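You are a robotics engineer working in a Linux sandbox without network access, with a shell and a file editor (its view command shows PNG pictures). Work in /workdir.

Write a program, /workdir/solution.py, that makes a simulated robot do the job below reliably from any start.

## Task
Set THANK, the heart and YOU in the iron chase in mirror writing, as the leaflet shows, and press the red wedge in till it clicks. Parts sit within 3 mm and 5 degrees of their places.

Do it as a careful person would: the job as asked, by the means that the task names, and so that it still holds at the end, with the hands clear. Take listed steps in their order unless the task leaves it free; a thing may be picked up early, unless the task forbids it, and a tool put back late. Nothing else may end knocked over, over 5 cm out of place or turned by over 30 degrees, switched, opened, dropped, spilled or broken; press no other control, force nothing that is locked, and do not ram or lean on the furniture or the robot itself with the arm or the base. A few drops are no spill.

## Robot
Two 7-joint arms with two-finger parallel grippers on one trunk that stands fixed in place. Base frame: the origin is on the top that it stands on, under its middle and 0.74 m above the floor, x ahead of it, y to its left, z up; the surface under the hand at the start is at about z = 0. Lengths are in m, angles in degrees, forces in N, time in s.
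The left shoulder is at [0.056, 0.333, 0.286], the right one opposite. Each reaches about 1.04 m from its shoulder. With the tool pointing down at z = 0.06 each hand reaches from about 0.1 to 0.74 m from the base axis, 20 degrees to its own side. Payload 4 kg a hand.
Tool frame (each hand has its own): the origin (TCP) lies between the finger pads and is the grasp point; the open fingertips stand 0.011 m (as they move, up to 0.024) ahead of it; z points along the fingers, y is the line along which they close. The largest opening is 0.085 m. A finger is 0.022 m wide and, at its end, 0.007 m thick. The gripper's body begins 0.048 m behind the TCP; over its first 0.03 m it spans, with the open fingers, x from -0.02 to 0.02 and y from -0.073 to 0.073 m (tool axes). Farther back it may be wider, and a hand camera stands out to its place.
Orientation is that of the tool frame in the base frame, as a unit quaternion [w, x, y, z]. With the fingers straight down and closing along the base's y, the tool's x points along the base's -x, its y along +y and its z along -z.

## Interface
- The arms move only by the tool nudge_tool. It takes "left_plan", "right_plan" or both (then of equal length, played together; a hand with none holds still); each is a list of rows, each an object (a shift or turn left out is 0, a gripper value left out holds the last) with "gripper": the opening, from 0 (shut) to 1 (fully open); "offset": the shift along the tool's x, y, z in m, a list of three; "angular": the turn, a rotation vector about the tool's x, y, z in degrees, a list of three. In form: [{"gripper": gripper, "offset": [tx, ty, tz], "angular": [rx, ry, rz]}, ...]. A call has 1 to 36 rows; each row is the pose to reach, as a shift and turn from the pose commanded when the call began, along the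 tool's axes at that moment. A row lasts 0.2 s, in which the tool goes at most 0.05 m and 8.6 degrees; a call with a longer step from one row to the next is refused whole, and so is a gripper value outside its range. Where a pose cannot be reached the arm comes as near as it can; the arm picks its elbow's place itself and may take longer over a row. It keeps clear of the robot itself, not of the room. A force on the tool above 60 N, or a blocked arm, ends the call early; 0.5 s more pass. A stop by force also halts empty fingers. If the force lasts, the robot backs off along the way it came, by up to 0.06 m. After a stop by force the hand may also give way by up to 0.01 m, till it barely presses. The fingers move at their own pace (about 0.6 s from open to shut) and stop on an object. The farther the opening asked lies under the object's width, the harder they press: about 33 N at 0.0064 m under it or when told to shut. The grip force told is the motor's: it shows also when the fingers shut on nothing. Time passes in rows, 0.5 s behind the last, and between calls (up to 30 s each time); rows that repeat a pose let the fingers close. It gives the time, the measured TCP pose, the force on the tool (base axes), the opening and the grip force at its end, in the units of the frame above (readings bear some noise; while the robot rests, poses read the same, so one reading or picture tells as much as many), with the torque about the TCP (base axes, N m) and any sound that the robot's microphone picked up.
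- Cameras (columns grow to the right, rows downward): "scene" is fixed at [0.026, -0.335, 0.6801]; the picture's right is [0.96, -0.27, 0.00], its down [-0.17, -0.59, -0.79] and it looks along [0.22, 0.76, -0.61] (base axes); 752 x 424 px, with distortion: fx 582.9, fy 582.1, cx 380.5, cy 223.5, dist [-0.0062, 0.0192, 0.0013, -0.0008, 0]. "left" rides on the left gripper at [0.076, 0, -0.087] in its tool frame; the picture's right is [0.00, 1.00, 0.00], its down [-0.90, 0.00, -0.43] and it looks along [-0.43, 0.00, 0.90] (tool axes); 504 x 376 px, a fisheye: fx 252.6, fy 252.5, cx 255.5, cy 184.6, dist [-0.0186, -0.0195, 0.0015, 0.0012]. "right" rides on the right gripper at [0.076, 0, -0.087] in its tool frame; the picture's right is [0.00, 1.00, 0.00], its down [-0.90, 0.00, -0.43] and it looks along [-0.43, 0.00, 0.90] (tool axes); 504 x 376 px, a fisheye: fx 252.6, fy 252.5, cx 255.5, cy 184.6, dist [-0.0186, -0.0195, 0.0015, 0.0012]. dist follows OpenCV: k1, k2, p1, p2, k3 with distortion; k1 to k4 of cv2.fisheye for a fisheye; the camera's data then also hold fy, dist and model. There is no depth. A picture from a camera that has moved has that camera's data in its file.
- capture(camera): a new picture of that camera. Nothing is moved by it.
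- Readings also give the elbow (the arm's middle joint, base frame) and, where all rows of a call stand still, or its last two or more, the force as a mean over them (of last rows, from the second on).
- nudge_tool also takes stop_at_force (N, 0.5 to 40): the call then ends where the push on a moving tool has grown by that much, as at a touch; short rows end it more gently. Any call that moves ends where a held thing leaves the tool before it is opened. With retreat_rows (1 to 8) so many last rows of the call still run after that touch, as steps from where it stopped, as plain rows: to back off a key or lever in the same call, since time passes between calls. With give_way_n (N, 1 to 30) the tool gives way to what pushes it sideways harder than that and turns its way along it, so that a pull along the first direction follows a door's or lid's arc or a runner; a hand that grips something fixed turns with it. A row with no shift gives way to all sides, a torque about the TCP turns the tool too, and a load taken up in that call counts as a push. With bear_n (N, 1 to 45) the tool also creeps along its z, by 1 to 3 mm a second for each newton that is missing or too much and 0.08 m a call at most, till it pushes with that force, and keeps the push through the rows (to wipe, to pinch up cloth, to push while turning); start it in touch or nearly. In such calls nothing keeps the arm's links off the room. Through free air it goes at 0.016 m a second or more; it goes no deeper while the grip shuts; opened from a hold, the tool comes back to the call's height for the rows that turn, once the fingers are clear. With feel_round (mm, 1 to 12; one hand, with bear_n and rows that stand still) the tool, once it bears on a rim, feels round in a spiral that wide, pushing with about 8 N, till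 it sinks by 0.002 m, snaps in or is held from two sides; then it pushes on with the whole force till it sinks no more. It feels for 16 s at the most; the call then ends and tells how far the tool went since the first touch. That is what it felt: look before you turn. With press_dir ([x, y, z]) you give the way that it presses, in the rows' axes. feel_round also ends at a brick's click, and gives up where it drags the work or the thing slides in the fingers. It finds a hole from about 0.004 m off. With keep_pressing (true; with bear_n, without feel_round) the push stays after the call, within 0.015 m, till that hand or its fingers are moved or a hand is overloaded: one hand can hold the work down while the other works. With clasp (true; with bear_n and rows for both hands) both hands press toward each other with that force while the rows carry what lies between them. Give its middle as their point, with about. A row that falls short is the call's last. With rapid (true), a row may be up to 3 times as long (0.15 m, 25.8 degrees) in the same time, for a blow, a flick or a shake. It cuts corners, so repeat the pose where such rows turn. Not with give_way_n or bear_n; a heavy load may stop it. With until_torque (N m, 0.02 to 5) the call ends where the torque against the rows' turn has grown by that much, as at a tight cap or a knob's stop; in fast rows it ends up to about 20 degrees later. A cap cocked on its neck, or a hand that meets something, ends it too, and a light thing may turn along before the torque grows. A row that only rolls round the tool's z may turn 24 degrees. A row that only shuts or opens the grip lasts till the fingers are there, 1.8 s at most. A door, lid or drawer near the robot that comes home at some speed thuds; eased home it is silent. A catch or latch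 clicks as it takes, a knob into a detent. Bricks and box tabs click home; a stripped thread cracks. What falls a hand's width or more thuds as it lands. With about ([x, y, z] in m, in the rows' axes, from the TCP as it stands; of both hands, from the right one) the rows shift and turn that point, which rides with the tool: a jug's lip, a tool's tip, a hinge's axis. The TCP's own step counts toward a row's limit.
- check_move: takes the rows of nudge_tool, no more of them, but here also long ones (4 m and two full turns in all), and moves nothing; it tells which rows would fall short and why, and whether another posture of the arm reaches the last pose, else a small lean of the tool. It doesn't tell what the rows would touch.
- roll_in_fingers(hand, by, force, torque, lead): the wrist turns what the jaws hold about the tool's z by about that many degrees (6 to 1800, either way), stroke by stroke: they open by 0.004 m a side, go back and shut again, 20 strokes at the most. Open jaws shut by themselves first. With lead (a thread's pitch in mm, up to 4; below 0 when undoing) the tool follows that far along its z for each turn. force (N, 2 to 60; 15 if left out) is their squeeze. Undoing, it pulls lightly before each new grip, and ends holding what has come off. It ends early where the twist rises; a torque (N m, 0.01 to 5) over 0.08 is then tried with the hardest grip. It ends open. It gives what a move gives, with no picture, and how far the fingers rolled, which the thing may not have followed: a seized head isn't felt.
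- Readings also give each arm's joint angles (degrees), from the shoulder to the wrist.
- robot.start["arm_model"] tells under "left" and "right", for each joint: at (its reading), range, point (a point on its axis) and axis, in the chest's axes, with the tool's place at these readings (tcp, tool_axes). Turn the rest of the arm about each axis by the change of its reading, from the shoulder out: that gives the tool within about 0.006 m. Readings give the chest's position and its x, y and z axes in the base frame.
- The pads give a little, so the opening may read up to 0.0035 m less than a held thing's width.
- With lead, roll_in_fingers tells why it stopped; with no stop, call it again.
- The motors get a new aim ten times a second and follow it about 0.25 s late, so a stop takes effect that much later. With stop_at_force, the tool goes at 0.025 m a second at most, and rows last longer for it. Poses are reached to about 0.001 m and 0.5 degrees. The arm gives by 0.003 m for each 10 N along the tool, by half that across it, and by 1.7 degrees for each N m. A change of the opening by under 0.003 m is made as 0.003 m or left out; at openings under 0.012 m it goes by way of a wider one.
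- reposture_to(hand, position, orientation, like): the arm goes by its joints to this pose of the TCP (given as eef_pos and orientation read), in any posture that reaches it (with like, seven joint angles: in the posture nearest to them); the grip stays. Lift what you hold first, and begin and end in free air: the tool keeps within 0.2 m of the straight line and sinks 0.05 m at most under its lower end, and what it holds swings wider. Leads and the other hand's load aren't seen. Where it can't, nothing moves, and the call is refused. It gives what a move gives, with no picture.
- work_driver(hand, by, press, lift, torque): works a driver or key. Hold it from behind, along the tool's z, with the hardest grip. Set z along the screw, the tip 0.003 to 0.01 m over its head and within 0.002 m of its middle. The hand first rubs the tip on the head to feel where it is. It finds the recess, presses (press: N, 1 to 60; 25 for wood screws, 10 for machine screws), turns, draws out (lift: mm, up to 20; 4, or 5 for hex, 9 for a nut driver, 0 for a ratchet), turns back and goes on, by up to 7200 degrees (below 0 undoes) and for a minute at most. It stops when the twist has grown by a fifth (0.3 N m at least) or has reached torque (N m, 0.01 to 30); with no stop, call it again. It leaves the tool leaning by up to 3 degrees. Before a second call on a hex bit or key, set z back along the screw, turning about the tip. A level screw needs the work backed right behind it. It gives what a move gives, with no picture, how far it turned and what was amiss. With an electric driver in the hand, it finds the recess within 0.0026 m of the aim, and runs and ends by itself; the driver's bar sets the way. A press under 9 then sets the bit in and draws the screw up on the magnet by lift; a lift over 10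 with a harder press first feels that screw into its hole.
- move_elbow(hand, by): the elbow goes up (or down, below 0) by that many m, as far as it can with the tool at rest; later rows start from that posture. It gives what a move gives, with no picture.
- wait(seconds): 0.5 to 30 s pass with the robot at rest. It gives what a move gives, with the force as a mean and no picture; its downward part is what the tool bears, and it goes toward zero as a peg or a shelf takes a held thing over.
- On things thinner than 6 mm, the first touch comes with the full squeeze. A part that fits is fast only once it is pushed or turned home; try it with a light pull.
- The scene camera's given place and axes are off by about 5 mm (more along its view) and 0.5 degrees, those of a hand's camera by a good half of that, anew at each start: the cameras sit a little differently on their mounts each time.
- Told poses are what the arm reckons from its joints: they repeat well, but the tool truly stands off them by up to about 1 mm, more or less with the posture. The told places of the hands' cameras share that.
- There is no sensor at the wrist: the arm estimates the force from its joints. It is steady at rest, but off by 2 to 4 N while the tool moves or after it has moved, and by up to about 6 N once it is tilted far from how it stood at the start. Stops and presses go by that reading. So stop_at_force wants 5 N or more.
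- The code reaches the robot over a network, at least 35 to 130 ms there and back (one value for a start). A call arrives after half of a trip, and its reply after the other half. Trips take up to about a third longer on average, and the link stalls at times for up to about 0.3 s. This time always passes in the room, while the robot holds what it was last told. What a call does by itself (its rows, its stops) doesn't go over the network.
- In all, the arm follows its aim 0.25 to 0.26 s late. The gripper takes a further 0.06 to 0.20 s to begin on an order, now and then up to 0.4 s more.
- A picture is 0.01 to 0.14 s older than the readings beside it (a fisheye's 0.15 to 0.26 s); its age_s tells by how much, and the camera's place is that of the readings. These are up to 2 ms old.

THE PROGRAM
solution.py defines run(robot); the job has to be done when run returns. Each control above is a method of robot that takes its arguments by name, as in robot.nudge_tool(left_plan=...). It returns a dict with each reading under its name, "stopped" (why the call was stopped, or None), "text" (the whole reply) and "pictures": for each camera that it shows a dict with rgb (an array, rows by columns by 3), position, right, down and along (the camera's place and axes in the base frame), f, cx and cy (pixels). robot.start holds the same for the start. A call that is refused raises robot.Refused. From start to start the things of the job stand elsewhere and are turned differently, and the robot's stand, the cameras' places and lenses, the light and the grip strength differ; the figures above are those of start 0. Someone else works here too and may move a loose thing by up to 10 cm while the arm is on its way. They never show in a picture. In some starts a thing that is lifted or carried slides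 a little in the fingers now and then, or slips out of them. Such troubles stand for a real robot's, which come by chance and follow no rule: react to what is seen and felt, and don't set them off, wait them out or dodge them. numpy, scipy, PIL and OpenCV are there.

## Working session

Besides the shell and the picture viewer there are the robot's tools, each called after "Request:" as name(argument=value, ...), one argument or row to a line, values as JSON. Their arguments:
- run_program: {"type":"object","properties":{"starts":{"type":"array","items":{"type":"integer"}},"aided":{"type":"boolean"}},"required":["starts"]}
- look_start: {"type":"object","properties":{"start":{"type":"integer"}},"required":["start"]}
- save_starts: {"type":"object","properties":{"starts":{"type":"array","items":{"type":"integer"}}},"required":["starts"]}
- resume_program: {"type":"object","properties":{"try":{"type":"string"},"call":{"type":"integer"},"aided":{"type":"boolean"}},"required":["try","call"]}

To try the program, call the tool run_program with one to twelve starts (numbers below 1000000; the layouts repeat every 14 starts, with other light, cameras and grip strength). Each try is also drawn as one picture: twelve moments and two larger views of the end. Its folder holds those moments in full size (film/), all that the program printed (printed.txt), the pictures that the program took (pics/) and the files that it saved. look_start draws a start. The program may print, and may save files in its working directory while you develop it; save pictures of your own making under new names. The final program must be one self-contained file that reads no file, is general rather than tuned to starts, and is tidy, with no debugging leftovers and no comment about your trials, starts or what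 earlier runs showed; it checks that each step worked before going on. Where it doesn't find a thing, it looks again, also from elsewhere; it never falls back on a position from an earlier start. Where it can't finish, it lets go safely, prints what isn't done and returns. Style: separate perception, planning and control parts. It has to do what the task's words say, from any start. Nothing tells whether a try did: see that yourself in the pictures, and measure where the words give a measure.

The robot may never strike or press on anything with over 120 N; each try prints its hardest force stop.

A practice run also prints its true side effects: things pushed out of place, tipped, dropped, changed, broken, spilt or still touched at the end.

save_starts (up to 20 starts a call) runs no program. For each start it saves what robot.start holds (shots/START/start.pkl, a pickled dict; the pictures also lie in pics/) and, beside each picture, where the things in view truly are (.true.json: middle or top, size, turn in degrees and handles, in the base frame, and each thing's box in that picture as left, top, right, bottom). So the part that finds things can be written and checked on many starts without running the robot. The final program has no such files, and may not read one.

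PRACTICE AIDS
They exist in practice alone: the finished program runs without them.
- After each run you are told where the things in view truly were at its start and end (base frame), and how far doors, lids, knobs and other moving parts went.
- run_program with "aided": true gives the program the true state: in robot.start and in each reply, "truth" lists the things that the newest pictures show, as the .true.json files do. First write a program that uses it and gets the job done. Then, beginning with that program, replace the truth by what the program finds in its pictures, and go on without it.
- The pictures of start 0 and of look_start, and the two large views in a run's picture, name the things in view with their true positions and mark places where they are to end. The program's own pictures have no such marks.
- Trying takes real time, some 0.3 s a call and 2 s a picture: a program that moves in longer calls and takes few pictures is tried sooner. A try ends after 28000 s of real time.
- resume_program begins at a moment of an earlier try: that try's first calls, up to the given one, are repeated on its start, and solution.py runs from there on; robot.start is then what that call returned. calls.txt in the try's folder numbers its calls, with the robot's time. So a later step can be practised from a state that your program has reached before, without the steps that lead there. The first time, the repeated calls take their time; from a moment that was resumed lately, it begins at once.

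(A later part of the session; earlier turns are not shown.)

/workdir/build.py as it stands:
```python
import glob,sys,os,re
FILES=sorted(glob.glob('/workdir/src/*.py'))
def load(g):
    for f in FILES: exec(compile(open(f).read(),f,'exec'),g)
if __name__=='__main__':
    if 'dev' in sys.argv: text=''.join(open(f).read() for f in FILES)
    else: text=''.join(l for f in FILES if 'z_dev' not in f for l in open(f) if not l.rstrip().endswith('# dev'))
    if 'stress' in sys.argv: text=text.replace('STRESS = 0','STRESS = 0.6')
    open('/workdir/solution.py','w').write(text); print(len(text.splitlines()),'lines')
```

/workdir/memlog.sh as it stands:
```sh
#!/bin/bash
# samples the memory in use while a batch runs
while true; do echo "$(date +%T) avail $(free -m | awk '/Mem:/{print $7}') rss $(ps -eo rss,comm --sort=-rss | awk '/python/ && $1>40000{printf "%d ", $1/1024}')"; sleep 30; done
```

```bash
cd /workdir; cat src/z_dev.py; ls runs | tail -30
```

```text
# dev
import pickle, time, os
CLOCK = [0.0]
def mm(x, d=1): return np.round(np.asarray(x) / MM, d).tolist()
def rel(a, b):
    return f"d{mm(b.to_local(a.p))} r{np.round(turn_vector(b.R.T @ a.R) / DEG, 1).tolist()}"
def desc(f): return f"{f.shape.name}{mm(f.pose.p, 0)} up{np.round(f.pose.R[2], 1).tolist()} y{f.pose.yaw / DEG:.0f} L{None if f.level is None else round(f.level / MM)}"
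HOOK = [None]; LOG = ["log.txt"]
EVENTS = []
def dpose(p): return (p.p, p.R)
def dfit(f): return (f.shape.name, dpose(f.pose), f.level)
def dview(v):
    d = {k: getattr(v, k) for k in ("rgb", "focal", "centre", "dist", "fisheye")}
    return dict(d, bias=v.bias.copy(), told=dpose(v.told), hand=[(dpose(b.pose), b.half) for b in v.hand], load=[(dpose(b.pose), b.half) for b in v.load])
def record(kind, sc, views, **more):
    if LOG[0] == "log.txt":
        EVENTS.append(dict(more, kind=kind, t=CLOCK[0], views=[dview(v) for v in views], scene=dict(board=dpose(sc.board), leaflet=dpose(sc.leaflet), chase=dpose(sc.chase), pieces=[(dfit(p.fit), p.read, [], p.moves) for p in sc.pieces])))
def note(kind, *a):
    if HOOK[0]: HOOK[0](kind, *a)
    t = ""
    if kind == "identify":
        p, fits, patches, sc, old = a; b = p.fit; record(kind, sc, [q.view for q in patches], old=dfit(old), fit=dfit(b), index=sc.pieces.index(p), read=p.read); r = next((f for f in fits if not f.agrees_with(b)), b)
        t = f"{desc(b)} n{len(patches)} miss{missed_share(patches, b):.2f} rival {r.shape.name} {r.doubt / b.doubt:.2f}"
    elif kind == "gone": t = f"{desc(a[0].fit)} {a[1].distance:.2f}"; record(kind, a[2], [a[1].view], index=a[2].pieces.index(a[0]))
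    elif kind == "unseen": t = desc(a[0].fit)
    elif kind == "confirm": t = f"{a[0].name} {rel(a[1].pose, a[0].fit.pose)} miss{missed_share(a[2], a[1]):.2f} vis{a[2][0].visible:.2f}"
    elif kind == "chase": t = f"{rel(a[1], a[0])} share{a[2]:.2f}"
    elif kind == "hold":
        sc, view, tool, load, shifts, costs, seen = a; record(kind, sc, [view], tool=dpose(tool), load=dfit(load))
        far, firm = costs[seen > 3.5 * MM].min(), costs[seen < 2 * MM].min()
        t = f"{load.shape.name} best{mm(shifts[costs.argmin()] @ tool.R)} ratio {far / firm:.2f} firm {firm:.0f}" + " SLID" * int(far < 0.6 * firm)
    elif kind == "stopped": t = f"{a[0].side} {mm(a[0].pose.p - a[1].p)} F{np.round(a[0].reading('ft_force'), 1).tolist()} {str(a[0].reply['stopped'])[:110]}"
    elif kind == "check":
        if "every row is in reach" in a[0]["text"]: return
        t = a[0]["text"][:160].replace("\n", " ")
    elif kind == "picked": t = f"{a[0].name} err{mm(a[1].pose.p - a[2].p)} short{a[3] / MM:.1f} w{a[1].width / MM:.1f}"
    elif kind in ("touch", "over rim", "entry", "slid", "on wedge", "pressed"):
        t = f"err{mm(a[0].pose.p - a[1].p)} a{a[0].pose.angle_to(a[1]) / DEG:.1f} F{np.round(a[0].reading('ft_force'), 1).tolist()} {[round(float(x), 4) for x in a[2:]]} {a[0].heard}"
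    elif kind == "action": t = f"--- {a[1]} pieces {''.join((p.name[0].lower() if len(p.name) > 1 else p.name) + ('' if p.read else '?') for p in a[0].scene.pieces)}"
    elif kind == "step":
        p, s = a
        t = f"{desc(p.fit)} none" if s is None else f"{desc(p.fit)} {s.side} w{s.grasp.width / MM:.0f} cost{s.grasp.cost:.2f} mid{mm(s.grasp.tool.to_local((0, 0, 0))[[0, 2]] - (0, tip_advance(s.grasp.width)), 0)} tilt {angle_between((p.fit.pose * s.grasp.tool).R[:, 2], -UP) / DEG:.0f}>{angle_between((s.place.pose * s.grasp.tool).R[:, 2], -UP) / DEG:.0f} to {desc(s.place)}"
    elif kind == "line": t = " ".join(f"{p.name}{mm(a[0].slot(p.name).to_local(p.fit.pose.p)[:2])}" for p in a[0].pieces if p.name in LINE)
    else: t = str(a)
    with open(LOG[0], "a") as f: print(f"{CLOCK[0]:.0f} {kind}: {t}", file=f)
class Recorder:
    def __init__(self, robot):
        self.robot, self.start, self.Refused, self.log = robot, robot.start, robot.Refused, []
    def __getattr__(self, name):
        def call(**k):
            r = getattr(self.robot, name)(**k); self.log.append((name, k, r)); CLOCK[0] = r.get("clock", CLOCK[0]); return r
        return call
    def save(self):
        if not getattr(self.robot, "replay", False) is True: pickle.dump((dict(self.start, events=EVENTS), self.log), open("log.pkl", "wb"))
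_run = run
RESUME = None
def resumed(job):
    import base64
    s = pickle.loads(base64.b64decode(RESUME)); h = job.hands
    sc = h.scene = Scene(Pose(*s["board"]), Pose(*s["leaflet"])); sc.chase = Pose(*s["chase"]); sc.surveyed = True
    sc.pieces = [Piece(Fit(SHAPES[f[0]], Pose(*f[1]), level=f[2]), [], read, moves=mv) for f, read, _, mv in s["pieces"]]
    for k, b in s["bias"].items(): h.arms[k].bias[:] = b; h.arms[k].aim = h.arms[k].pose
    h.arm = h.arms[s["side"]]; job.proofread = True
    exec(s.get("code", ""), globals(), dict(job=job, h=h, sc=sc))
_init = Job.__init__
def init(self, robot):
    _init(self, robot)
    if RESUME and robot.start["clock"] > 1: CLOCK[0] = robot.start["clock"]; resumed(self)
Job.__init__ = init
def run(robot):
    r = Recorder(robot)
    try: _run(r)
    finally: r.save()
STRESS = 0
if STRESS:
    MOST_ACTIONS = 400
    _lower, RNG, DROPPED = Hands.lower, [], []
    def lower(self, place):
        if not RNG: RNG.append(np.random.default_rng(int(self.arm.look().rgb.sum())))
        rng, arm = RNG[0], self.arm
        if place.level == CHASE_FLOOR and self.held.name not in DROPPED and rng.random() < STRESS:
            DROPPED.append(self.held.name); side = rng.choice([-1, 1]); kind = rng.choice(["slot", "slot", "slot", "wall", "wall", "back"])
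            shift = dict(slot=(rng.uniform(-8, 0), side * rng.uniform(3, 13), 0), wall=(rng.uniform(-40, 20), side * rng.uniform(24, 42), 0), back=(rng.uniform(3, 18), rng.uniform(-12, 12), 0))[kind]
            yaw = rng.uniform(-45, 45) * DEG if kind == "wall" else rng.normal(0, 4) * DEG
            c = arm.aim.to_world(arm.load.pose.p); R = about_z(yaw)
            to = Pose(c + R @ (arm.aim.p - c) + self.scene.chase.R @ shift * MM, R @ arm.aim.R)
            if arm.can_follow([to]):
                arm.follow([to], rest=2); shut = arm.opening
                arm.set_opening(shut + 22 * MM); arm.set_opening(shut)
                note("DROP", self.held.name, kind, np.round(shift).tolist(), round(yaw / DEG))
                self.check_hold()
        return _lower(self, place)
    Hands.lower = lower
027_start14
027_start17
027_start20
027_start21
027_start23
027_start26
028_start102
028_start103
028_start104
028_start105
028_start106
028_start107
028_start108
028_start109
028_start110
028_start111
028_start112
028_start113
029_start114
029_start115
029_start116
029_start117
029_start118
029_start119
030_start120
030_start121
030_start122
030_start123
030_start124
030_start125
```

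```bash
cd /workdir; cp -r src src_v8; python3 build.py dev stress; ls -la --time-style=full-iso runs/027_start14 | head; ls -ld --time-style=full-iso runs/026* runs/027*; for s in 14 17 20 21 23 26; do echo == $s; tail -3 runs/027_start$s/printed.txt; done; nohup ./memlog.sh > v/mem31.log 2>&1 &
```

```text
2270 lines
total 99160
drwxr-xr-x   4 agent agent     4096 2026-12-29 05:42:45.547083421 +0000 .
drwxr-xr-x 131 agent agent     4096 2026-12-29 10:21:09.774333252 +0000 ..
-rw-r--r--   1 agent agent    21885 1970-01-01 00:00:00.000000000 +0000 calls.txt
drwxr-xr-x   2 agent agent     4096 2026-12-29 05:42:45.439083425 +0000 film
-rw-r--r--   1 agent agent  1746607 1970-01-01 00:00:00.000000000 +0000 film.png
-rw-r--r--   1 agent agent 99571223 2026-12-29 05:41:02.739088038 +0000 log.pkl
-rw-r--r--   1 agent agent    37132 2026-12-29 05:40:23.611089795 +0000 log.txt
drwxr-xr-x   2 agent agent    16384 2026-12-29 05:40:16.163592784 +0000 pics
-rw-r--r--   1 agent agent      545 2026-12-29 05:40:23.611089795 +0000 printed.txt
drwxr-xr-x 4 agent agent 4096 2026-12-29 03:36:34.275423438 +0000 runs/026_start97
drwxr-xr-x 4 agent agent 4096 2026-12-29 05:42:45.547083421 +0000 runs/027_start14
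drwxr-xr-x 4 agent agent 4096 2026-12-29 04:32:36.735272434 +0000 runs/027_start17
drwxr-xr-x 4 agent agent 4096 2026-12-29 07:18:02.658826671 +0000 runs/027_start20
drwxr-xr-x 4 agent agent 4096 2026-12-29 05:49:03.675066439 +0000 runs/027_start21
drwxr-xr-x 4 agent agent 4096 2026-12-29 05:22:58.967136709 +0000 runs/027_start23
drwxr-xr-x 4 agent agent 4096 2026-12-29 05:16:49.931153282 +0000 runs/027_start26
== 14
Going on after a mishap: U slipped out of the fingers.
Going on after a mishap: the chase isn't where it was.
The line is set and the wedge has clicked in.
== 17
    raise Stuck(f"{name} wasn't found")
<run_path>.Stuck: T wasn't found
Stopped: T wasn't found. Not done: T isn't set, H isn't set, A isn't set, N isn't set, K isn't set, heart isn't set, Y isn't set, O isn't set, U isn't set, wedge isn't set, the wedge hasn't clicked.
== 20
    raise Stuck("it took too many tries")
<run_path>.Stuck: it took too many tries
Stopped: it took too many tries. Not done: N isn't set, K isn't set, heart isn't set, Y isn't set, O isn't set, U isn't set, wedge isn't set, the wedge hasn't clicked.
== 21
Going on after a mishap: U slipped out of the fingers.
Going on after a mishap: wedge slipped out of the fingers.
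The line is set and the wedge has clicked in.
== 23
Going on after a mishap: O slipped out of the fingers.
Going on after a mishap: wedge slipped out of the fingers.
The line is set and the wedge has clicked in.
== 26
Going on after a mishap: K slipped out of the fingers.
Going on after a mishap: O slipped out of the fingers.
The line is set and the wedge has clicked in.
```

Request:
run_program(
  starts=[14,17,20,21,23,26],
  aided=true,
)

```text
start 14: the program ran to its end; ended at 1610 s after 939 calls; force stops 0; side effects: none; picture: runs/031_start14/film.png
truly, at the start (base frame, m): letter t block middle [0.258, -0.004, 0.021], turned 74.0 degrees; letter h block middle [0.144, 0.192, 0.017], turned 111.0 degrees; letter a block middle [0.2, 0.304, 0.021], turned 112.0 degrees; letter n block middle [0.178, 0.461, 0.021], turned -108.0 degrees; letter k block middle [0.391, 0.551, 0.021], turned 169.0 degrees; heart block middle [0.338, 0.459, 0.021], turned 90.0 degrees; letter y block middle [0.272, 0.605, 0.021], turned 177.0 degrees; letter o block middle [0.17, 0.596, 0.021], turned -140.0 degrees; letter u block middle [0.23, 0.119, 0.021], turned 14.0 degrees; locking wedge middle [0.142, 0.136, 0.015], turned 114.0 degrees; letter s block middle [0.326, 0.115, 0.021], turned -87.0 degrees; letter e block middle [0.261, 0.555, 0.021], turned -2.0 degrees; crystal middle [0.754, 0.631, 0.18], turned -126.0 degrees; pebble middle [0.722, 0.781, 0.199], turned -150.0 degrees; wood type leaflet middle [0.5, 0.3, 0.133], turned -90.0 degrees; crystal middle [0.756, 0.556, 0.17], turned -65.0 degrees
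truly, at the end (base frame, m): letter t block middle [0.257, 0.202, 0.026], turned -90.0 degrees; letter h block middle [0.256, 0.222, 0.026], turned 90.0 degrees; letter a block middle [0.257, 0.244, 0.026], turned -90.0 degrees; letter n block middle [0.256, 0.267, 0.026], turned 90.0 degrees; letter k block middle [0.257, 0.288, 0.026], turned -90.0 degrees; heart block middle [0.257, 0.312, 0.026], turned -90.0 degrees; letter y block middle [0.257, 0.336, 0.026], turned -90.0 degrees; letter o block middle [0.257, 0.358, 0.026], turned 90.0 degrees; letter u block middle [0.256, 0.378, 0.026], turned -90.0 degrees; locking wedge middle [0.256, 0.398, 0.024], turned 90.0 degrees; yellow rainbow t-shirt middle [0.294, -0.249, 0.033], its own corners (two of the hem, then the upper outer ends) [[0.228, -0.252, 0.002], [0.284, -0.254, 0.001], [0.322, -0.347, 0.001], [0.236, -0.171, 0.006]], the middle of its top edge [0.377, -0.255, 0.002], 20% lying open; letter e block middle [0.261, 0.555, 0.021], turned -2.0 degrees; iron chase middle [0.256, 0.3, 0.017], turned -90.0 degrees; wood type project board middle [0.276, 0.3, 0.005], turned -90.0 degrees
Going on after a mishap: A slipped out of the fingers.
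Going on after a mishap: K slipped out of the fingers.
Going on after a mishap: heart slipped out of the fingers.
Going on after a mishap: Y slipped out of the fingers.
Going on after a mishap: U slipped out of the fingers.
Going on after a mishap: wedge slipped out of the fingers.
The line is set and the wedge has clicked in.

start 17: the program ran to its end; ended at 1525 s after 849 calls; force stops 0; side effects: none; picture: runs/031_start17/film.png
truly, at the start (base frame, m): letter t block middle [0.217, 0.077, 0.021], turned -33.0 degrees; letter h block middle [0.127, 0.147, 0.014], turned -106.0 degrees; letter a block middle [0.264, 0.089, 0.021], turned -134.0 degrees; letter n block middle [0.284, 0.483, 0.021], turned -132.0 degrees; letter k block middle [0.382, 0.59, 0.021], turned 65.0 degrees; heart block middle [0.342, 0.388, 0.021], turned 89.0 degrees; letter y block middle [0.309, 0.339, 0.021], turned -2.0 degrees; letter o block middle [0.222, 0.585, 0.021], turned 3.0 degrees; letter u block middle [0.391, 0.018, 0.021], turned 142.0 degrees; locking wedge middle [0.19, 0.256, 0.019], turned 22.0 degrees; letter s block middle [0.326, 0.115, 0.021], turned -87.0 degrees; letter e block middle [0.261, 0.555, 0.021], turned -2.0 degrees; wood type leaflet middle [0.504, 0.294, 0.133], turned -90.0 degrees; crystal middle [0.756, 0.556, 0.17], turned -65.0 degrees; yellow rainbow t-shirt middle [0.294, -0.249, 0.033], its own corners (two of the hem, then the upper outer ends) [[0.228, -0.252, 0.002], [0.284, -0.254, 0.001], [0.322, -0.347, 0.001], [0.236, -0.171, 0.006]], the middle of its top edge [0.377, -0.255, 0.002], 20% lying open; crystal middle [0.754, 0.631, 0.18], turned -126.0 degrees
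truly, at the end (base frame, m): letter t block middle [0.255, 0.202, 0.026], turned -90.0 degrees; letter h block middle [0.255, 0.222, 0.026], turned -90.0 degrees; letter a block middle [0.256, 0.244, 0.026], turned -90.0 degrees; letter n block middle [0.256, 0.267, 0.026], turned -90.0 degrees; letter k block middle [0.256, 0.288, 0.026], turned -90.0 degrees; heart block middle [0.256, 0.312, 0.026], turned -90.0 degrees; letter y block middle [0.256, 0.336, 0.026], turned -90.0 degrees; letter o block middle [0.256, 0.358, 0.026], turned -90.0 degrees; letter u block middle [0.256, 0.378, 0.026], turned -90.0 degrees; locking wedge middle [0.256, 0.398, 0.024], turned -90.0 degrees; yellow rainbow t-shirt middle [0.294, -0.249, 0.033], its own corners (two of the hem, then the upper outer ends) [[0.228, -0.252, 0.002], [0.284, -0.254, 0.001], [0.322, -0.347, 0.001], [0.236, -0.171, 0.006]], the middle of its top edge [0.377, -0.255, 0.002], 20% lying open; letter e block middle [0.261, 0.555, 0.021], turned -2.0 degrees; iron chase middle [0.256, 0.3, 0.017], turned -90.0 degrees; wood type project board middle [0.276, 0.3, 0.005], turned -90.0 degrees
Going on after a mishap: H slipped out of the fingers.
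Going on after a mishap: K slipped out of the fingers.
Going on after a mishap: heart slipped out of the fingers.
Going on after a mishap: Y slipped out of the fingers.
Going on after a mishap: U slipped out of the fingers.
Going on after a mishap: wedge slipped out of the fingers.
The line is set and the wedge has clicked in.

start 20: the program ran to its end; ended at 2711 s after 1397 calls; force stops 0; side effects: none; picture: runs/031_start20/film.png
truly, at the start (base frame, m): letter t block middle [0.18, -0.043, 0.012], turned 58.0 degrees; letter h block middle [0.21, 0.142, 0.021], turned -98.0 degrees; letter a block middle [0.2, 0.249, 0.021], turned -159.0 degrees; letter n block middle [0.163, 0.448, 0.021], turned 167.0 degrees; letter k block middle [0.135, 0.382, 0.011], turned 38.0 degrees; heart block middle [0.349, 0.416, 0.021], turned -65.0 degrees; letter y block middle [0.242, 0.458, 0.021], turned 41.0 degrees; letter o block middle [0.328, 0.6, 0.021], turned -102.0 degrees; letter u block middle [0.163, 0.156, 0.021], turned 138.0 degrees; locking wedge middle [0.388, 0.0, 0.019], turned -139.0 degrees; letter s block middle [0.326, 0.115, 0.021], turned -87.0 degrees; letter e block middle [0.261, 0.555, 0.021], turned -2.0 degrees; wood type leaflet middle [0.5, 0.3, 0.133], turned -90.0 degrees; yellow rainbow t-shirt middle [0.294, -0.249, 0.033], its own corners (two of the hem, then the upper outer ends) [[0.228, -0.252, 0.002], [0.284, -0.254, 0.001], [0.322, -0.347, 0.001], [0.236, -0.171, 0.006]], the middle of its top edge [0.377, -0.255, 0.002], 20% lying open; iron chase middle [0.256, 0.3, 0.017], turned -90.0 degrees; wood type project board middle [0.276, 0.3, 0.005], turned -90.0 degrees
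truly, at the end (base frame, m): letter t block middle [0.256, 0.202, 0.026], turned -90.0 degrees; letter h block middle [0.256, 0.222, 0.026], turned 90.0 degrees; letter a block middle [0.256, 0.244, 0.026], turned -90.0 degrees; letter n block middle [0.256, 0.267, 0.026], turned -90.0 degrees; letter k block middle [0.256, 0.288, 0.026], turned -90.0 degrees; heart block middle [0.256, 0.312, 0.026], turned -90.0 degrees; letter y block middle [0.256, 0.336, 0.026], turned -90.0 degrees; letter o block middle [0.256, 0.358, 0.026], turned -90.0 degrees; letter u block middle [0.256, 0.378, 0.026], turned -90.0 degrees; locking wedge middle [0.256, 0.398, 0.024], turned -90.0 degrees; yellow rainbow t-shirt middle [0.294, -0.249, 0.033], its own corners (two of the hem, then the upper outer ends) [[0.228, -0.252, 0.002], [0.284, -0.254, 0.001], [0.322, -0.347, 0.001], [0.236, -0.171, 0.006]], the middle of its top edge [0.377, -0.255, 0.002], 20% lying open; letter e block middle [0.261, 0.555, 0.021], turned -2.0 degrees; iron chase middle [0.256, 0.3, 0.017], turned -90.0 degrees; wood type project board middle [0.276, 0.3, 0.005], turned -90.0 degrees
Going on after a mishap: T slipped out of the fingers.
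Going on after a mishap: H slipped out of the fingers.
Going on after a mishap: A slipped out of the fingers.
Going on after a mishap: N slipped out of the fingers.
Going on after a mishap: N slipped out of the fingers.
Going on after a mishap: K slipped out of the fingers.
Going on after a mishap: heart slipped out of the fingers.
Going on after a mishap: heart slipped out of the fingers.
Going on after a mishap: Y slipped out of the fingers.
Going on after a mishap: O slipped out of the fingers.
Going on after a mishap: U slipped out of the fingers.
Going on after a mishap: wedge slipped out of the fingers.
The line is set and the wedge has clicked in.

start 21: the program ran to its end; ended at 1612 s after 879 calls; force stops 0; side effects: none; picture: runs/031_start21/film.png
truly, at the start (base frame, m): letter t block middle [0.242, -0.056, 0.021], turned 24.0 degrees; letter h block middle [0.141, 0.173, 0.016], turned 105.0 degrees; letter a block middle [0.129, 0.058, 0.014], turned -81.0 degrees; letter n block middle [0.211, 0.535, 0.011], turned 120.0 degrees; letter k block middle [0.143, 0.232, 0.012], turned -11.0 degrees; heart block middle [0.334, 0.248, 0.021], turned -132.0 degrees; letter y block middle [0.134, 0.298, 0.011], turned -118.0 degrees; letter o block middle [0.201, 0.389, 0.021], turned 136.0 degrees; letter u block middle [0.241, 0.022, 0.021], turned -71.0 degrees; locking wedge middle [0.131, 0.097, 0.009], turned 11.0 degrees; letter s block middle [0.326, 0.015, 0.021], turned -87.0 degrees; wood type leaflet middle [0.5, 0.2, 0.133], turned -90.0 degrees; iron chase middle [0.256, 0.2, 0.017], turned -90.0 degrees; wood type project board middle [0.276, 0.2, 0.005], turned -90.0 degrees; letter e block middle [0.261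, 0.455, 0.021], turned -2.0 degrees; pebble middle [0.722, 0.681, 0.199], turned -150.0 degrees
truly, at the end (base frame, m): letter t block middle [0.256, 0.102, 0.026], turned -90.0 degrees; letter h block middle [0.256, 0.122, 0.026], turned 90.0 degrees; letter a block middle [0.256, 0.145, 0.026], turned -90.0 degrees; letter n block middle [0.256, 0.167, 0.026], turned 90.0 degrees; letter k block middle [0.256, 0.189, 0.026], turned -90.0 degrees; heart block middle [0.256, 0.212, 0.026], turned -90.0 degrees; letter y block middle [0.256, 0.236, 0.026], turned -90.0 degrees; letter o block middle [0.256, 0.258, 0.026], turned -90.0 degrees; letter u block middle [0.256, 0.278, 0.026], turned -90.0 degrees; locking wedge middle [0.256, 0.298, 0.024], turned 90.0 degrees; yellow rainbow t-shirt middle [0.294, -0.349, 0.033], its own corners (two of the hem, then the upper outer ends) [[0.228, -0.352, 0.002], [0.284, -0.354, 0.001], [0.322, -0.447, 0.001], [0.236, -0.271, 0.006]], the middle of its top edge [0.377, -0.355, 0.002], 20% lying open; letter e block middle [0.261, 0.455, 0.021], turned -2.0 degrees; letter s block middle [0.326, 0.015, 0.021], turned -87.0 degrees
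Going on after a mishap: A slipped out of the fingers.
Going on after a mishap: A slipped out of the fingers.
Going on after a mishap: K slipped out of the fingers.
Going on after a mishap: O slipped out of the fingers.
Going on after a mishap: U slipped out of the fingers.
Going on after a mishap: U slipped out of the fingers.
Going on after a mishap: wedge slipped out of the fingers.
The line is set and the wedge has clicked in.

start 23: the program ran to its end; ended at 2148 s after 1111 calls; force stops 0; side effects: none; picture: runs/031_start23/film.png
truly, at the start (base frame, m): letter t block middle [0.127, 0.008, 0.012], turned 170.0 degrees; letter h block middle [0.13, 0.348, 0.011], turned -11.0 degrees; letter a block middle [0.324, 0.074, 0.021], turned -103.0 degrees; letter n block middle [0.2, 0.337, 0.021], turned -177.0 degrees; letter k block middle [0.2, 0.148, 0.021], turned -12.0 degrees; heart block middle [0.351, 0.167, 0.021], turned -71.0 degrees; letter y block middle [0.28, 0.454, 0.021], turned -144.0 degrees; letter o block middle [0.185, 0.428, 0.021], turned 99.0 degrees; letter u block middle [0.296, 0.016, 0.021], turned -72.0 degrees; locking wedge middle [0.392, 0.012, 0.019], turned -128.0 degrees; wood type leaflet middle [0.5, 0.3, 0.133], turned -90.0 degrees; letter s block middle [0.326, 0.115, 0.021], turned -87.0 degrees; letter e block middle [0.261, 0.555, 0.021], turned -2.0 degrees; iron chase middle [0.256, 0.3, 0.017], turned -90.0 degrees; wood type project board middle [0.276, 0.3, 0.005], turned -90.0 degrees; crystal middle [0.757, 0.442, 0.167], turned -157.0 degrees
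truly, at the end (base frame, m): letter t block middle [0.256, 0.202, 0.026], turned -90.0 degrees; letter h block middle [0.256, 0.222, 0.026], turned 90.0 degrees; letter a block middle [0.256, 0.245, 0.026], turned -90.0 degrees; letter n block middle [0.256, 0.267, 0.026], turned 90.0 degrees; letter k block middle [0.256, 0.289, 0.026], turned -90.0 degrees; heart block middle [0.256, 0.312, 0.026], turned -90.0 degrees; letter y block middle [0.256, 0.336, 0.026], turned -90.0 degrees; letter o block middle [0.256, 0.359, 0.026], turned 90.0 degrees; letter u block middle [0.256, 0.379, 0.026], turned -90.0 degrees; locking wedge middle [0.256, 0.398, 0.024], turned -90.0 degrees; yellow rainbow t-shirt middle [0.294, -0.249, 0.033], its own corners (two of the hem, then the upper outer ends) [[0.228, -0.252, 0.002], [0.284, -0.254, 0.001], [0.322, -0.347, 0.001], [0.237, -0.171, 0.006]], the middle of its top edge [0.377, -0.255, 0.002], 20% lying open; letter e block middle [0.261, 0.555, 0.021], turned -2.0 degrees; iron chase middle [0.256, 0.3, 0.017], turned -90.0 degrees; wood type project board middle [0.276, 0.3, 0.005], turned -90.0 degrees
Going on after a mishap: T slipped out of the fingers.
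Going on after a mishap: the arm was stopped on its way.
Going on after a mishap: H slipped out of the fingers.
Going on after a mishap: A slipped out of the fingers.
Going on after a mishap: N slipped out of the fingers.
Going on after a mishap: heart slipped out of the fingers.
Going on after a mishap: Y slipped out of the fingers.
Going on after a mishap: O slipped out of the fingers.
Going on after a mishap: U slipped out of the fingers.
Going on after a mishap: wedge slipped out of the fingers.
The line is set and the wedge has clicked in.

start 26: the program ran to its end; ended at 1652 s after 946 calls; force stops 0; side effects: none; picture: runs/031_start26/film.png
truly, at the start (base frame, m): letter t block middle [0.218, 0.012, 0.021], turned -25.0 degrees; letter h block middle [0.177, 0.275, 0.021], turned 25.0 degrees; letter a block middle [0.127, 0.083, 0.012], turned -146.0 degrees; letter n block middle [0.196, 0.399, 0.021], turned -134.0 degrees; letter k block middle [0.199, 0.217, 0.021], turned 152.0 degrees; heart block middle [0.37, 0.52, 0.021], turned 30.0 degrees; letter y block middle [0.312, 0.593, 0.021], turned 134.0 degrees; letter o block middle [0.175, 0.344, 0.021], turned 42.0 degrees; letter u block middle [0.214, 0.092, 0.021], turned -71.0 degrees; locking wedge middle [0.224, 0.154, 0.019], turned -114.0 degrees; letter s block middle [0.326, 0.115, 0.021], turned -87.0 degrees; letter e block middle [0.261, 0.555, 0.021], turned -2.0 degrees; wood type leaflet middle [0.5, 0.3, 0.133], turned -90.0 degrees; pebble middle [0.722, 0.781, 0.199], turned -150.0 degrees; crystal middle [0.754, 0.631, 0.18], turned -126.0 degrees; pebble middle [0.722, 0.78, 0.182], turned 140.0 degrees
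truly, at the end (base frame, m): letter t block middle [0.258, 0.202, 0.026], turned -90.0 degrees; letter h block middle [0.258, 0.222, 0.026], turned 90.0 degrees; letter a block middle [0.258, 0.244, 0.026], turned -89.0 degrees; letter n block middle [0.258, 0.267, 0.026], turned 91.0 degrees; letter k block middle [0.258, 0.288, 0.026], turned -89.0 degrees; heart block middle [0.258, 0.312, 0.026], turned -89.0 degrees; letter y block middle [0.257, 0.336, 0.026], turned -89.0 degrees; letter o block middle [0.257, 0.358, 0.026], turned 91.0 degrees; letter u block middle [0.257, 0.378, 0.026], turned -88.0 degrees; locking wedge middle [0.257, 0.398, 0.024], turned -90.0 degrees; yellow rainbow t-shirt middle [0.294, -0.249, 0.033], its own corners (two of the hem, then the upper outer ends) [[0.228, -0.252, 0.002], [0.284, -0.254, 0.001], [0.322, -0.347, 0.001], [0.236, -0.171, 0.006]], the middle of its top edge [0.377, -0.255, 0.002], 20% lying open; letter e block middle [0.261, 0.555, 0.021], turned -2.0 degrees; iron chase middle [0.258, 0.3, 0.017], turned -90.0 degrees; wood type project board middle [0.276, 0.3, 0.005], turned -90.0 degrees
Going on after a mishap: A slipped out of the fingers.
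Going on after a mishap: N slipped out of the fingers.
Going on after a mishap: K slipped out of the fingers.
Going on after a mishap: heart slipped out of the fingers.
Going on after a mishap: Y slipped out of the fingers.
Going on after a mishap: wedge slipped out of the fingers.
The line is set and the wedge has clicked in.
```

```bash
cd /workdir; python3 build.py && python3 lint.py; grep -n -i -E "dev|note\(|stress|pickle|open\(|truth|TODO" solution.py; echo ---; grep -n -B14 -A8 "stopped:" runs/031_start23/log.txt | cut -c1-220 | head -90; echo; awk '{print $3}' v/mem31.log | sort -n | head -2; tail -2 v/mem31.log; pgrep -af memlog
```

```text
2155 lines
undefined set()
unused ['run']
unknown attrs set()
long []
---
49-218 identify: wedge[392.0, 11.0, 19.0] up[0.0, 0.0, 1.0] y52 L9 n4 miss0.07 rival wedge 1.31
50-218 action: --- T pieces w?hH?YNOKSEAUH?
51-234 confirm: wedge d[0.4, 1.0, 0.0] r[0.0, 0.0, -0.0] miss0.02 vis1.00
52-234 identify: wedge[392.0, 11.0, 19.0] up[0.0, 0.0, 1.0] y52 L9 n4 miss0.03 rival wedge 1.66
53-234 action: --- T pieces whH?YNOKSEAUH?
54-245 step: H[255.0, 208.0, 28.0] up[0.0, -1.0, 0.0] y-17 L14 right w22 cost0.08 mid[1.0, 0.0] tilt 0>0 to H[186.0, 210.0, 23.0] up[0.0, -1.0, 0.0] y-90 L9
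55-250 confirm: H d[0.3, 0.0, 0.6] r[0.0, 1.0, 0.0] miss0.02 vis0.97
56-250 identify: T[254.0, 207.0, 28.0] up[0.0, -1.0, 0.0] y72 L14 n4 miss0.06 rival H 1.12
57-250 action: --- T pieces whH?YNOKSEAUT?
58-270 step: T[254.0, 207.0, 28.0] up[0.0, -1.0, 0.0] y72 L14 right w19 cost0.08 mid[1.0, 0.0] tilt 0>0 to T[186.0, 210.0, 23.0] up[0.0, -1.0, 0.0] y-90 L9
59-274 confirm: T d[-0.1, 0.0, 1.3] r[0.0, -0.5, 0.0] miss0.07 vis0.78
60-274 identify: T[254.0, 207.0, 28.0] up[0.0, -1.0, 0.0] y72 L14 n4 miss0.05 rival H 1.00
61-274 identify: T[210.0, 327.0, 43.0] up[-0.0, -0.0, 1.0] y-42 L32 n1 miss0.14 rival T 1.04
62-296 picked: T err[0.4, -0.4, 0.2] short0.7 w18.7
63:307 stopped: right [-0.4, -0.1, 5.6] F[0.0, -0.7, 1.5] stopped in row 10 (right hand): the force on the tool changed by as much as was asked; the commanded pose now 
64-307 touch: err[-0.4, -0.1, 3.6] a0.3 F[0.0, -0.7, 1.5] [] 
65-310 confirm: T d[0.3, -0.0, 0.7] r[0.0, 1.0, 0.0] miss0.02 vis0.93
66-310 identify: T[186.0, 209.0, 23.0] up[0.0, -1.0, 0.0] y-91 L9 n1 miss0.02 rival T 1.00
67-310 action: --- T pieces whH?YNOKSEAUT?T?
68-314 confirm: T d[-0.0, -0.0, -0.6] r[0.0, -0.9, 0.0] miss0.05 vis0.97
69-314 identify: T[186.0, 209.0, 23.0] up[-0.0, -1.0, -0.0] y-91 L9 n2 miss0.04 rival T 1.04
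70-314 action: --- T pieces whH?YNOKSEAUT?T?
71-324 confirm: T d[-0.2, 0.0, -1.2] r[0.0, 0.2, 0.0] miss0.06 vis0.76
--
77-355 confirm: T d[-8.8, 12.8, 0.0] r[0.0, 0.0, 39.9] miss0.64 vis0.98
78-355 identify: T[210.0, 328.0, 43.0] up[-0.0, -0.0, 1.0] y-47 L32 n4 miss0.35 rival N 0.97
79-355 action: --- T pieces whH?YNOKSEAUT?T?
80-366 confirm: T d[1.7, 16.0, 0.0] r[-0.0, -0.0, 30.8] miss0.70 vis1.00
81-366 identify: T[210.0, 328.0, 43.0] up[0.0, 0.0, 1.0] y-47 L32 n4 miss0.38 rival N 0.89
82-366 action: --- T pieces whH?YNOKSEAUT?T?
83-383 confirm: T d[-2.5, 6.9, 0.0] r[-0.0, -0.0, -10.3] miss0.42 vis1.00
84-383 identify: E[218.0, 336.0, 33.0] up[-0.2, 0.9, 0.5] y77 LNone n4 miss0.41 rival T 1.39
85-383 action: --- T pieces whH?YNOKSEAUT?
86-383 step: T[186.0, 210.0, 23.0] up[0.0, -1.0, 0.0] y-91 L9 right w19 cost0.08 mid[-1.0, -1.0] tilt 45>45 to T[186.0, 60.0, 20.0] up[0.0, 0.0, 1.0] y-120 L9
87-403 confirm: T d[-0.5, -0.0, -1.1] r[0.0, -0.9, 0.0] miss0.03 vis1.00
88-403 identify: T[185.0, 210.0, 23.0] up[-0.0, -1.0, -0.0] y-91 L9 n4 miss0.04 rival T 1.06
89-403 identify: H[211.0, 322.0, 40.0] up[0.1, 0.8, 0.5] y-131 LNone n1 miss0.08 rival H 1.06
90-418 picked: T err[0.2, 0.2, -0.1] short0.6 w19.1
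91:428 stopped: right [0.0, -0.4, 2.3] F[0.1, -3.5, 1.4] stopped in row 10 (right hand): the force on the tool changed by as much as was asked; the commanded pose now 
92-428 touch: err[0.0, -0.4, 0.3] a0.4 F[0.1, -3.5, 1.4] [] 
93-431 confirm: T d[0.3, 0.9, 0.0] r[-0.0, -0.0, 0.2] miss0.05 vis0.95
94-431 identify: T[186.0, 59.0, 20.0] up[0.0, 0.0, 1.0] y-120 L9 n1 miss0.05 rival T 0.94
95-431 action: --- T pieces whH?YNOKSEAUH?T?
96-436 confirm: T d[-0.1, -1.1, 0.0] r[-0.0, -0.0, -3.7] miss0.17 vis0.97
97-436 identify: T[185.0, 59.0, 20.0] up[0.0, 0.0, 1.0] y61 L9 n2 miss0.04 rival T 2.43
98-436 action: --- T pieces whH?YNOKSEAUH?T
99-445 step: T[185.0, 59.0, 20.0] up[0.0, 0.0, 1.0] y61 L9 left w28 cost0.16 mid[4.0, 2.0] tilt 6>6 to T[256.0, 202.0, 26.0] up[0.0, 0.0, 1.0] y-90 L14
--
103-464 hold: T best[0.0, 0.0, 0.0] ratio 6.20 firm 17
104-464 chase: d[-0.2, -0.4, 0.0] r[0.0, 0.0, -0.2] share0.92
105-468 over rim: err[0.3, 0.4, 0.7] a0.5 F[-0.5, -2.7, 0.8] [] 
106-470 entry: err[-0.3, 0.0, 0.3] a0.5 F[-0.6, -0.3, 2.3] [0.0, 0.0025] 
107-471 slid: err[-0.3, 0.7, 0.6] a0.2 F[-1.5, 2.8, 2.1] [] 
108-474 confirm: T d[0.5, 0.3, 0.0] r[-0.0, 0.0, -0.1] miss0.03 vis0.84
109-474 identify: T[255.0, 202.0, 26.0] up[-0.0, 0.0, 1.0] y-90 L14 n1 miss0.03 rival T 5.90
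110-474 action: --- H pieces whH?YNOKSEAUH?T
111-486 gone: H[211.0, 322.0, 40.0] up[0.1, 0.8, 0.5] y-131 LNone 0.16
112-486 action: --- H pieces whH?YNOKSEAUT
113-492 step: H[130.0, 348.0, 11.0] up[1.0, 0.0, 0.0] y0 L0 right w28 cost0.08 mid[-1.0, 1.0] tilt 30>30 to H[261.0, 105.0, 20.0] up[1.0, 0.0, 0.0] y0 L9
114-497 confirm: H d[0.0, -0.1, -1.1] r[-2.1, 0.0, 0.0] miss0.05 vis1.00
115-497 identify: H[130.0, 348.0, 11.0] up[1.0, 0.0, 0.0] y0 L0 n4 miss0.06 rival K 0.95
116-507 picked: H err[-0.1, 0.9, 0.9] short0.8 w28.1
117:508 stopped: right [-0.2, 0.8, -38.8] F[-0.2, 1.8, 0.2] None
118:509 stopped: right [0.1, -0.3, -47.9] F[-0.6, 2.0, 0.3] None
119:522 stopped: right [-0.0, -0.1, 2.9] F[0.6, -1.0, 3.8] stopped in row 10 (right hand): the force on the tool changed by as much as was asked; the commanded pose now 
120-522 touch: err[-0.0, -0.1, 0.9] a0.3 F[0.6, -1.0, 3.8] [] 
121-525 confirm: H d[0.0, -0.0, -0.9] r[-0.1, 0.0, -0.0] miss0.03 vis0.95
122-525 identify: H[261.0, 106.0, 20.0] up[1.0, 0.0, -0.0] y-86 L9 n1 miss0.03 rival U 0.87
123-525 action: --- H pieces whYNOKSEAUTH?
124-533 confirm: H d[0.0, 0.6, 1.6] r[-0.8, -0.0, 0.0] miss0.03 vis0.95
125-533 identify: H[260.0, 105.0, 20.0] up[1.0, -0.0, 0.0] y93 L9 n2 miss0.04 rival K 0.96
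126-533 action: --- H pieces whYNOKSEAUTH?
127-542 confirm: H d[0.0, -0.1, -0.8] r[0.5, -0.0, 0.0] miss0.03 vis0.96
128-542 identify: H[260.0, 105.0, 20.0] up[1.0, 0.0, -0.0] y-87 L9 n3 miss0.04 rival K 0.92
129-542 action: --- H pieces whYNOKSEAUTH?
130-542 step: H[260.0, 105.0, 20.0] up[1.0, 0.0, -0.0] y-87 L9 right w28 cost0.25 mid[-1.0, 3.0] tilt 45>45 to H[216.0, 60.0, 20.0] up[0.0, 0.0, 1.0] y0 L9
131-555 confirm: H d[-0.0, -0.1, -0.1] r[0.3, 0.0, -0.0] miss0.03 vis1.00
132-555 identify: H[260.0, 105.0, 20.0] up[1.0, -0.0, 0.0] y93 L9 n4 miss0.04 rival K 0.92
133-568 picked: H err[-0.2, 0.3, 0.6] short0.8 w28.1
134:577 stopped: right [-1.1, 0.3, 16.6] F[0.3, 3.3, 3.5] stopped in row 7 (right hand): the held thing left the tool; the commanded pose is now the measured one
135-578 action: --- H pieces whYNOKSEAUT
136-582 identify: heart[239.0, 61.0, 23.0] up[0.0, 1.0, 0.0] y84 L9 n1 miss0.02 rival heart 1.07
137-582 action: --- H pieces whYNOKSEAUTh?
138-588 confirm: heart d[0.7, 0.0, 7.5] r[0.0, -2.7, 0.0] miss0.16 vis0.96
139-588 identify: H[237.0, 62.0, 20.0] up[1.0, 0.0, 0.0] y0 L9 n2 miss0.06 rival H 1.01
140-588 action: --- H pieces whYNOKSEAUTH?
141-598 confirm: H d[0.0, 0.4, 1.4] r[1.2, 0.0, 0.0] miss0.37 vis0.96
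142-598 identify: H[240.0, 61.0, 20.0] up[1.0, 0.0, 0.0] y0 L9 n3 miss0.07 rival H 1.13
--
153-646 identify: H[214.0, 59.0, 20.0] up[0.0, 0.0, -1.0] y180 L9 n2 miss0.03 rival H 1.24

2066
2071
15:53:30 avail 3632 rss 
15:54:00 avail 3632 rss 
9373 /bin/bash ./memlog.sh
```

View /workdir/runs/031_start20/film.png

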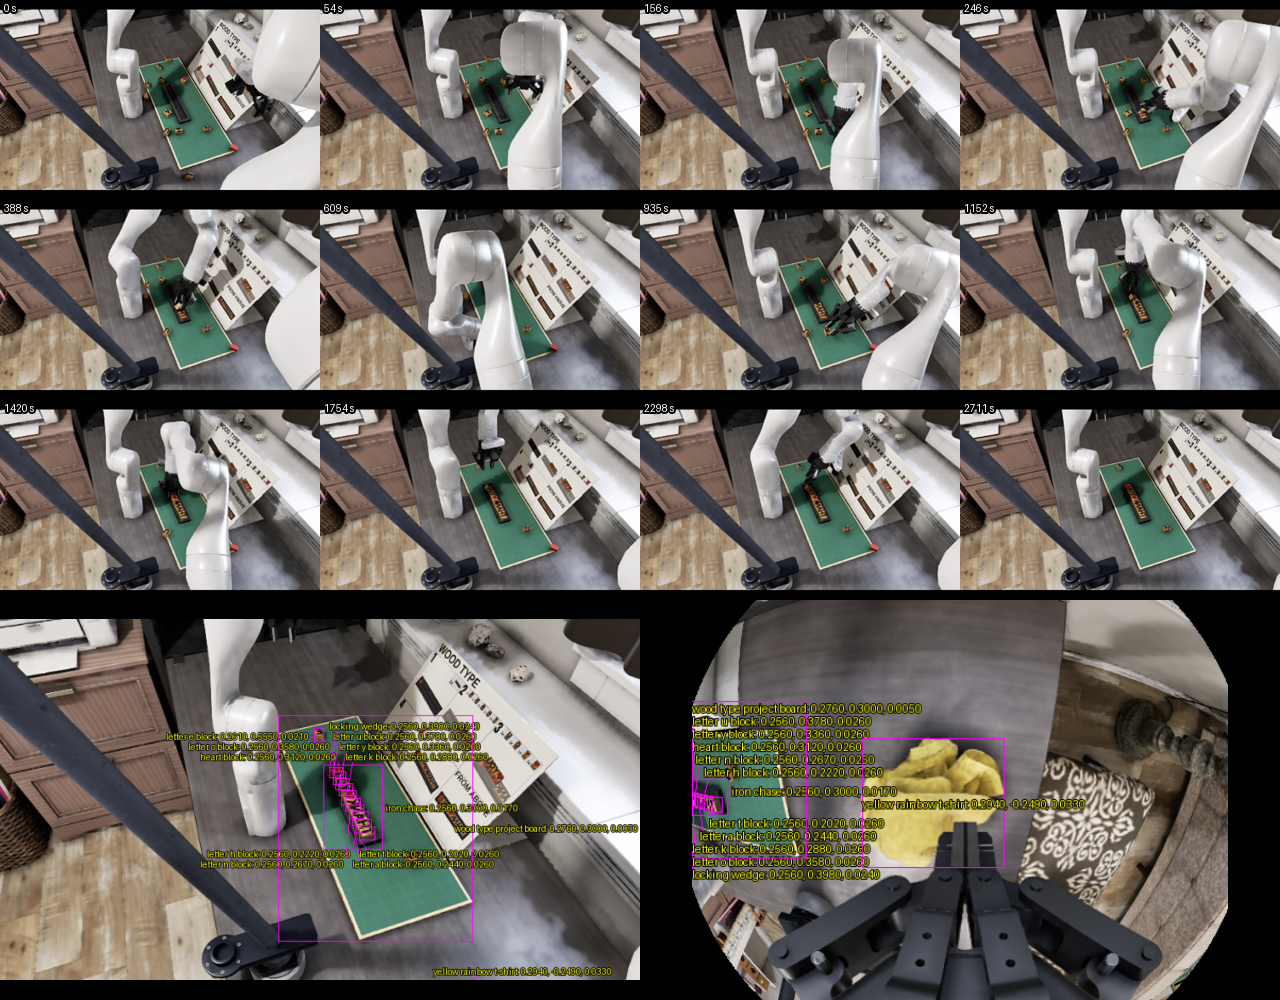

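```bash
cd /workdir; cat src/k_arm.py; grep -n "stopped:.*None" runs/0{2,3}*/log.txt | cut -c1-160 | head -20; awk '$0 ~ /(50[0-9]|51[0-2])\.[0-9]/' runs/031_start23/calls.txt | head -20; head -3 runs/031_start23/calls.txt
```

```text
# ======================================================================================================
# Control: one arm
# ======================================================================================================


class Arm:
    """Moves one hand and takes its pictures. Rows count from the commanded pose, so that is kept as aim."""

    def __init__(self, robot, side):
        self.robot, self.side, self.reply = robot, side, robot.start
        self.bias = np.zeros(9)  # see View
        self.aim, self.opening = self.pose, self.width
        self.load = None  # the fit of what the fingers hold, in the tool frame
        self.entry_aside = 0.0  # how far off the channel's measured middle its pieces have gone in
        self.heard = ""

    def reading(self, name):
        return self.reply[f"{self.side}_{name}"]

    @property
    def pose(self):
        w, x, y, z = self.reading("orientation")
        return Pose(self.reading("eef_pos"), Rotation.from_quat((x, y, z, w)).as_matrix()).shifted(self.bias[6:])

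    @property
    def width(self):
        return self.reading("gripper_width")

    @property
    def force(self):
        return np.array(self.reading("ft_force"))

    @property
    def parts(self):
        return laden_parts(self.width, self.load)

    def rows(self, poses):
        rows, spin = [], np.zeros(3)
        for pose in poses:
            short = turn_vector(self.aim.R.T @ pose.R)
            spin = min(short, short - 2 * math.pi * unit(short), key=lambda way: np.linalg.norm(way - spin))
            rows.append({"offset": self.aim.to_local(pose.p).tolist(), "angular": (spin / DEG).tolist(),
                         "gripper": float(np.clip(self.opening / FULL_OPENING, 0, 1))})
        return rows

    def follow(self, waypoints, step=ROW_SHIFT, rest=0, **options):
        """Goes through the waypoints in straight lines, then rests for some rows. Tells whether it arrived."""
        poses = [self.aim]
        for end in waypoints:
            start = poses[-1]
            shift, spin = end.p - start.p, turn_vector(start.R.T @ end.R)
            count = max(1, math.ceil(np.linalg.norm(shift) / step), math.ceil(np.linalg.norm(spin) / ROW_TURN))
            poses += [Pose(start.p + shift * t, start.R @ turn(spin * t)) for t in np.arange(1, count + 1) / count]
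        poses = poses[1:] + poses[-1:] * rest
        while poses:
            count = next((i for i, pose in enumerate(poses) if i == 36 or pose.angle_to(self.aim) > 170 * DEG),
                         len(poses))
            part, poses = poses[:count], poses[count:]
            self.reply = self.robot.nudge_tool(**{f"{self.side}_plan": self.rows(part)}, **options)
            self.heard += str(self.reply.get("heard", ""))
            if self.reply["stopped"] or "out of reach" in self.reply["text"]:
                note("stopped", self, part[-1])  # dev
                self.aim = self.pose
                return False
            self.aim = part[-1]
        return True

    def settle_at(self, pose):
        """From rest close by, goes to the pose as measured rather than as commanded."""
        self.aim = self.pose
        return self.follow([pose], rest=1)

    def feel_to(self, pose, force=7):
        """Goes straight to the pose unless it touches something first. Tells how far short of it that leaves it."""
        self.follow([pose], step=5 * MM, stop_at_force=force)
        return np.linalg.norm(self.pose.p - pose.p)

    def can_follow(self, *legs):
        """Asks the robot whether it would get along these lists of poses without meeting a limit or itself."""
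        poses = [leg[i] for leg in legs
                 for i in np.unique(np.linspace(len(leg) - 1, 0, 36 // len(legs)).round().astype(int))]
        reply = self.robot.check_move(**{f"{self.side}_plan": self.rows(poses)})
        note("check", reply)  # dev
        return "every row is in reach" in reply["text"]

    def set_opening(self, opening):
        if abs(opening - self.opening) > MM:
            self.opening = opening
            self.follow([self.aim])

    def view_of(self, picture):
        return View(picture, self.bias, [box.moved(self.pose) for box in gripper_boxes(self.width)],
                    [self.load.box.grown(2 * MM).moved(self.pose)] if self.load else [])

    def look(self):
        return self.view_of(self.robot.capture(camera=self.side)["pictures"][self.side])
runs/020_start73/log.txt:294:772 stopped: right [0.1, -0.6, -40.5] F[0.7, -0.6, -0.4] None
runs/021_start75/log.txt:266:714 stopped: right [-0.2, -0.1, -21.8] F[-0.9, -0.7, -1.5] None
runs/022_start79/log.txt:40:154 stopped: right [-0.7, -0.2, -29.8] F[-1.7, -0.1, -1.4] None
runs/023_start85/log.txt:283:756 stopped: right [-0.3, -0.0, -45.4] F[-0.1, -0.9, -0.1] None
runs/023_start93/log.txt:37:153 stopped: right [0.0, -0.3, -37.8] F[-1.9, -0.1, -1.4] None
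runs/027_start23/log.txt:62:213 stopped: right [-0.5, -0.4, -37.9] F[0.0, 1.9, -0.1] None
runs/027_start23/log.txt:63:214 stopped: right [0.1, 0.1, -48.0] F[0.0, 1.9, -0.3] None
runs/031_start23/log.txt:117:508 stopped: right [-0.2, 0.8, -38.8] F[-0.2, 1.8, 0.2] None
runs/031_start23/log.txt:118:509 stopped: right [0.1, -0.3, -47.9] F[-0.6, 2.0, 0.3] None
204 501.8 s nudge_tool
205 505.0 s nudge_tool
206 505.9 s nudge_tool
207 507.1 s nudge_tool
208 508.1 s nudge_tool
209 508.9 s nudge_tool
722 1505.1 s nudge_tool
723 1506.7 s nudge_tool
724 1506.8 s capture
725 1511.8 s check_move
1 1.0 s check_move
2 6.2 s nudge_tool
3 7.6 s nudge_tool
```

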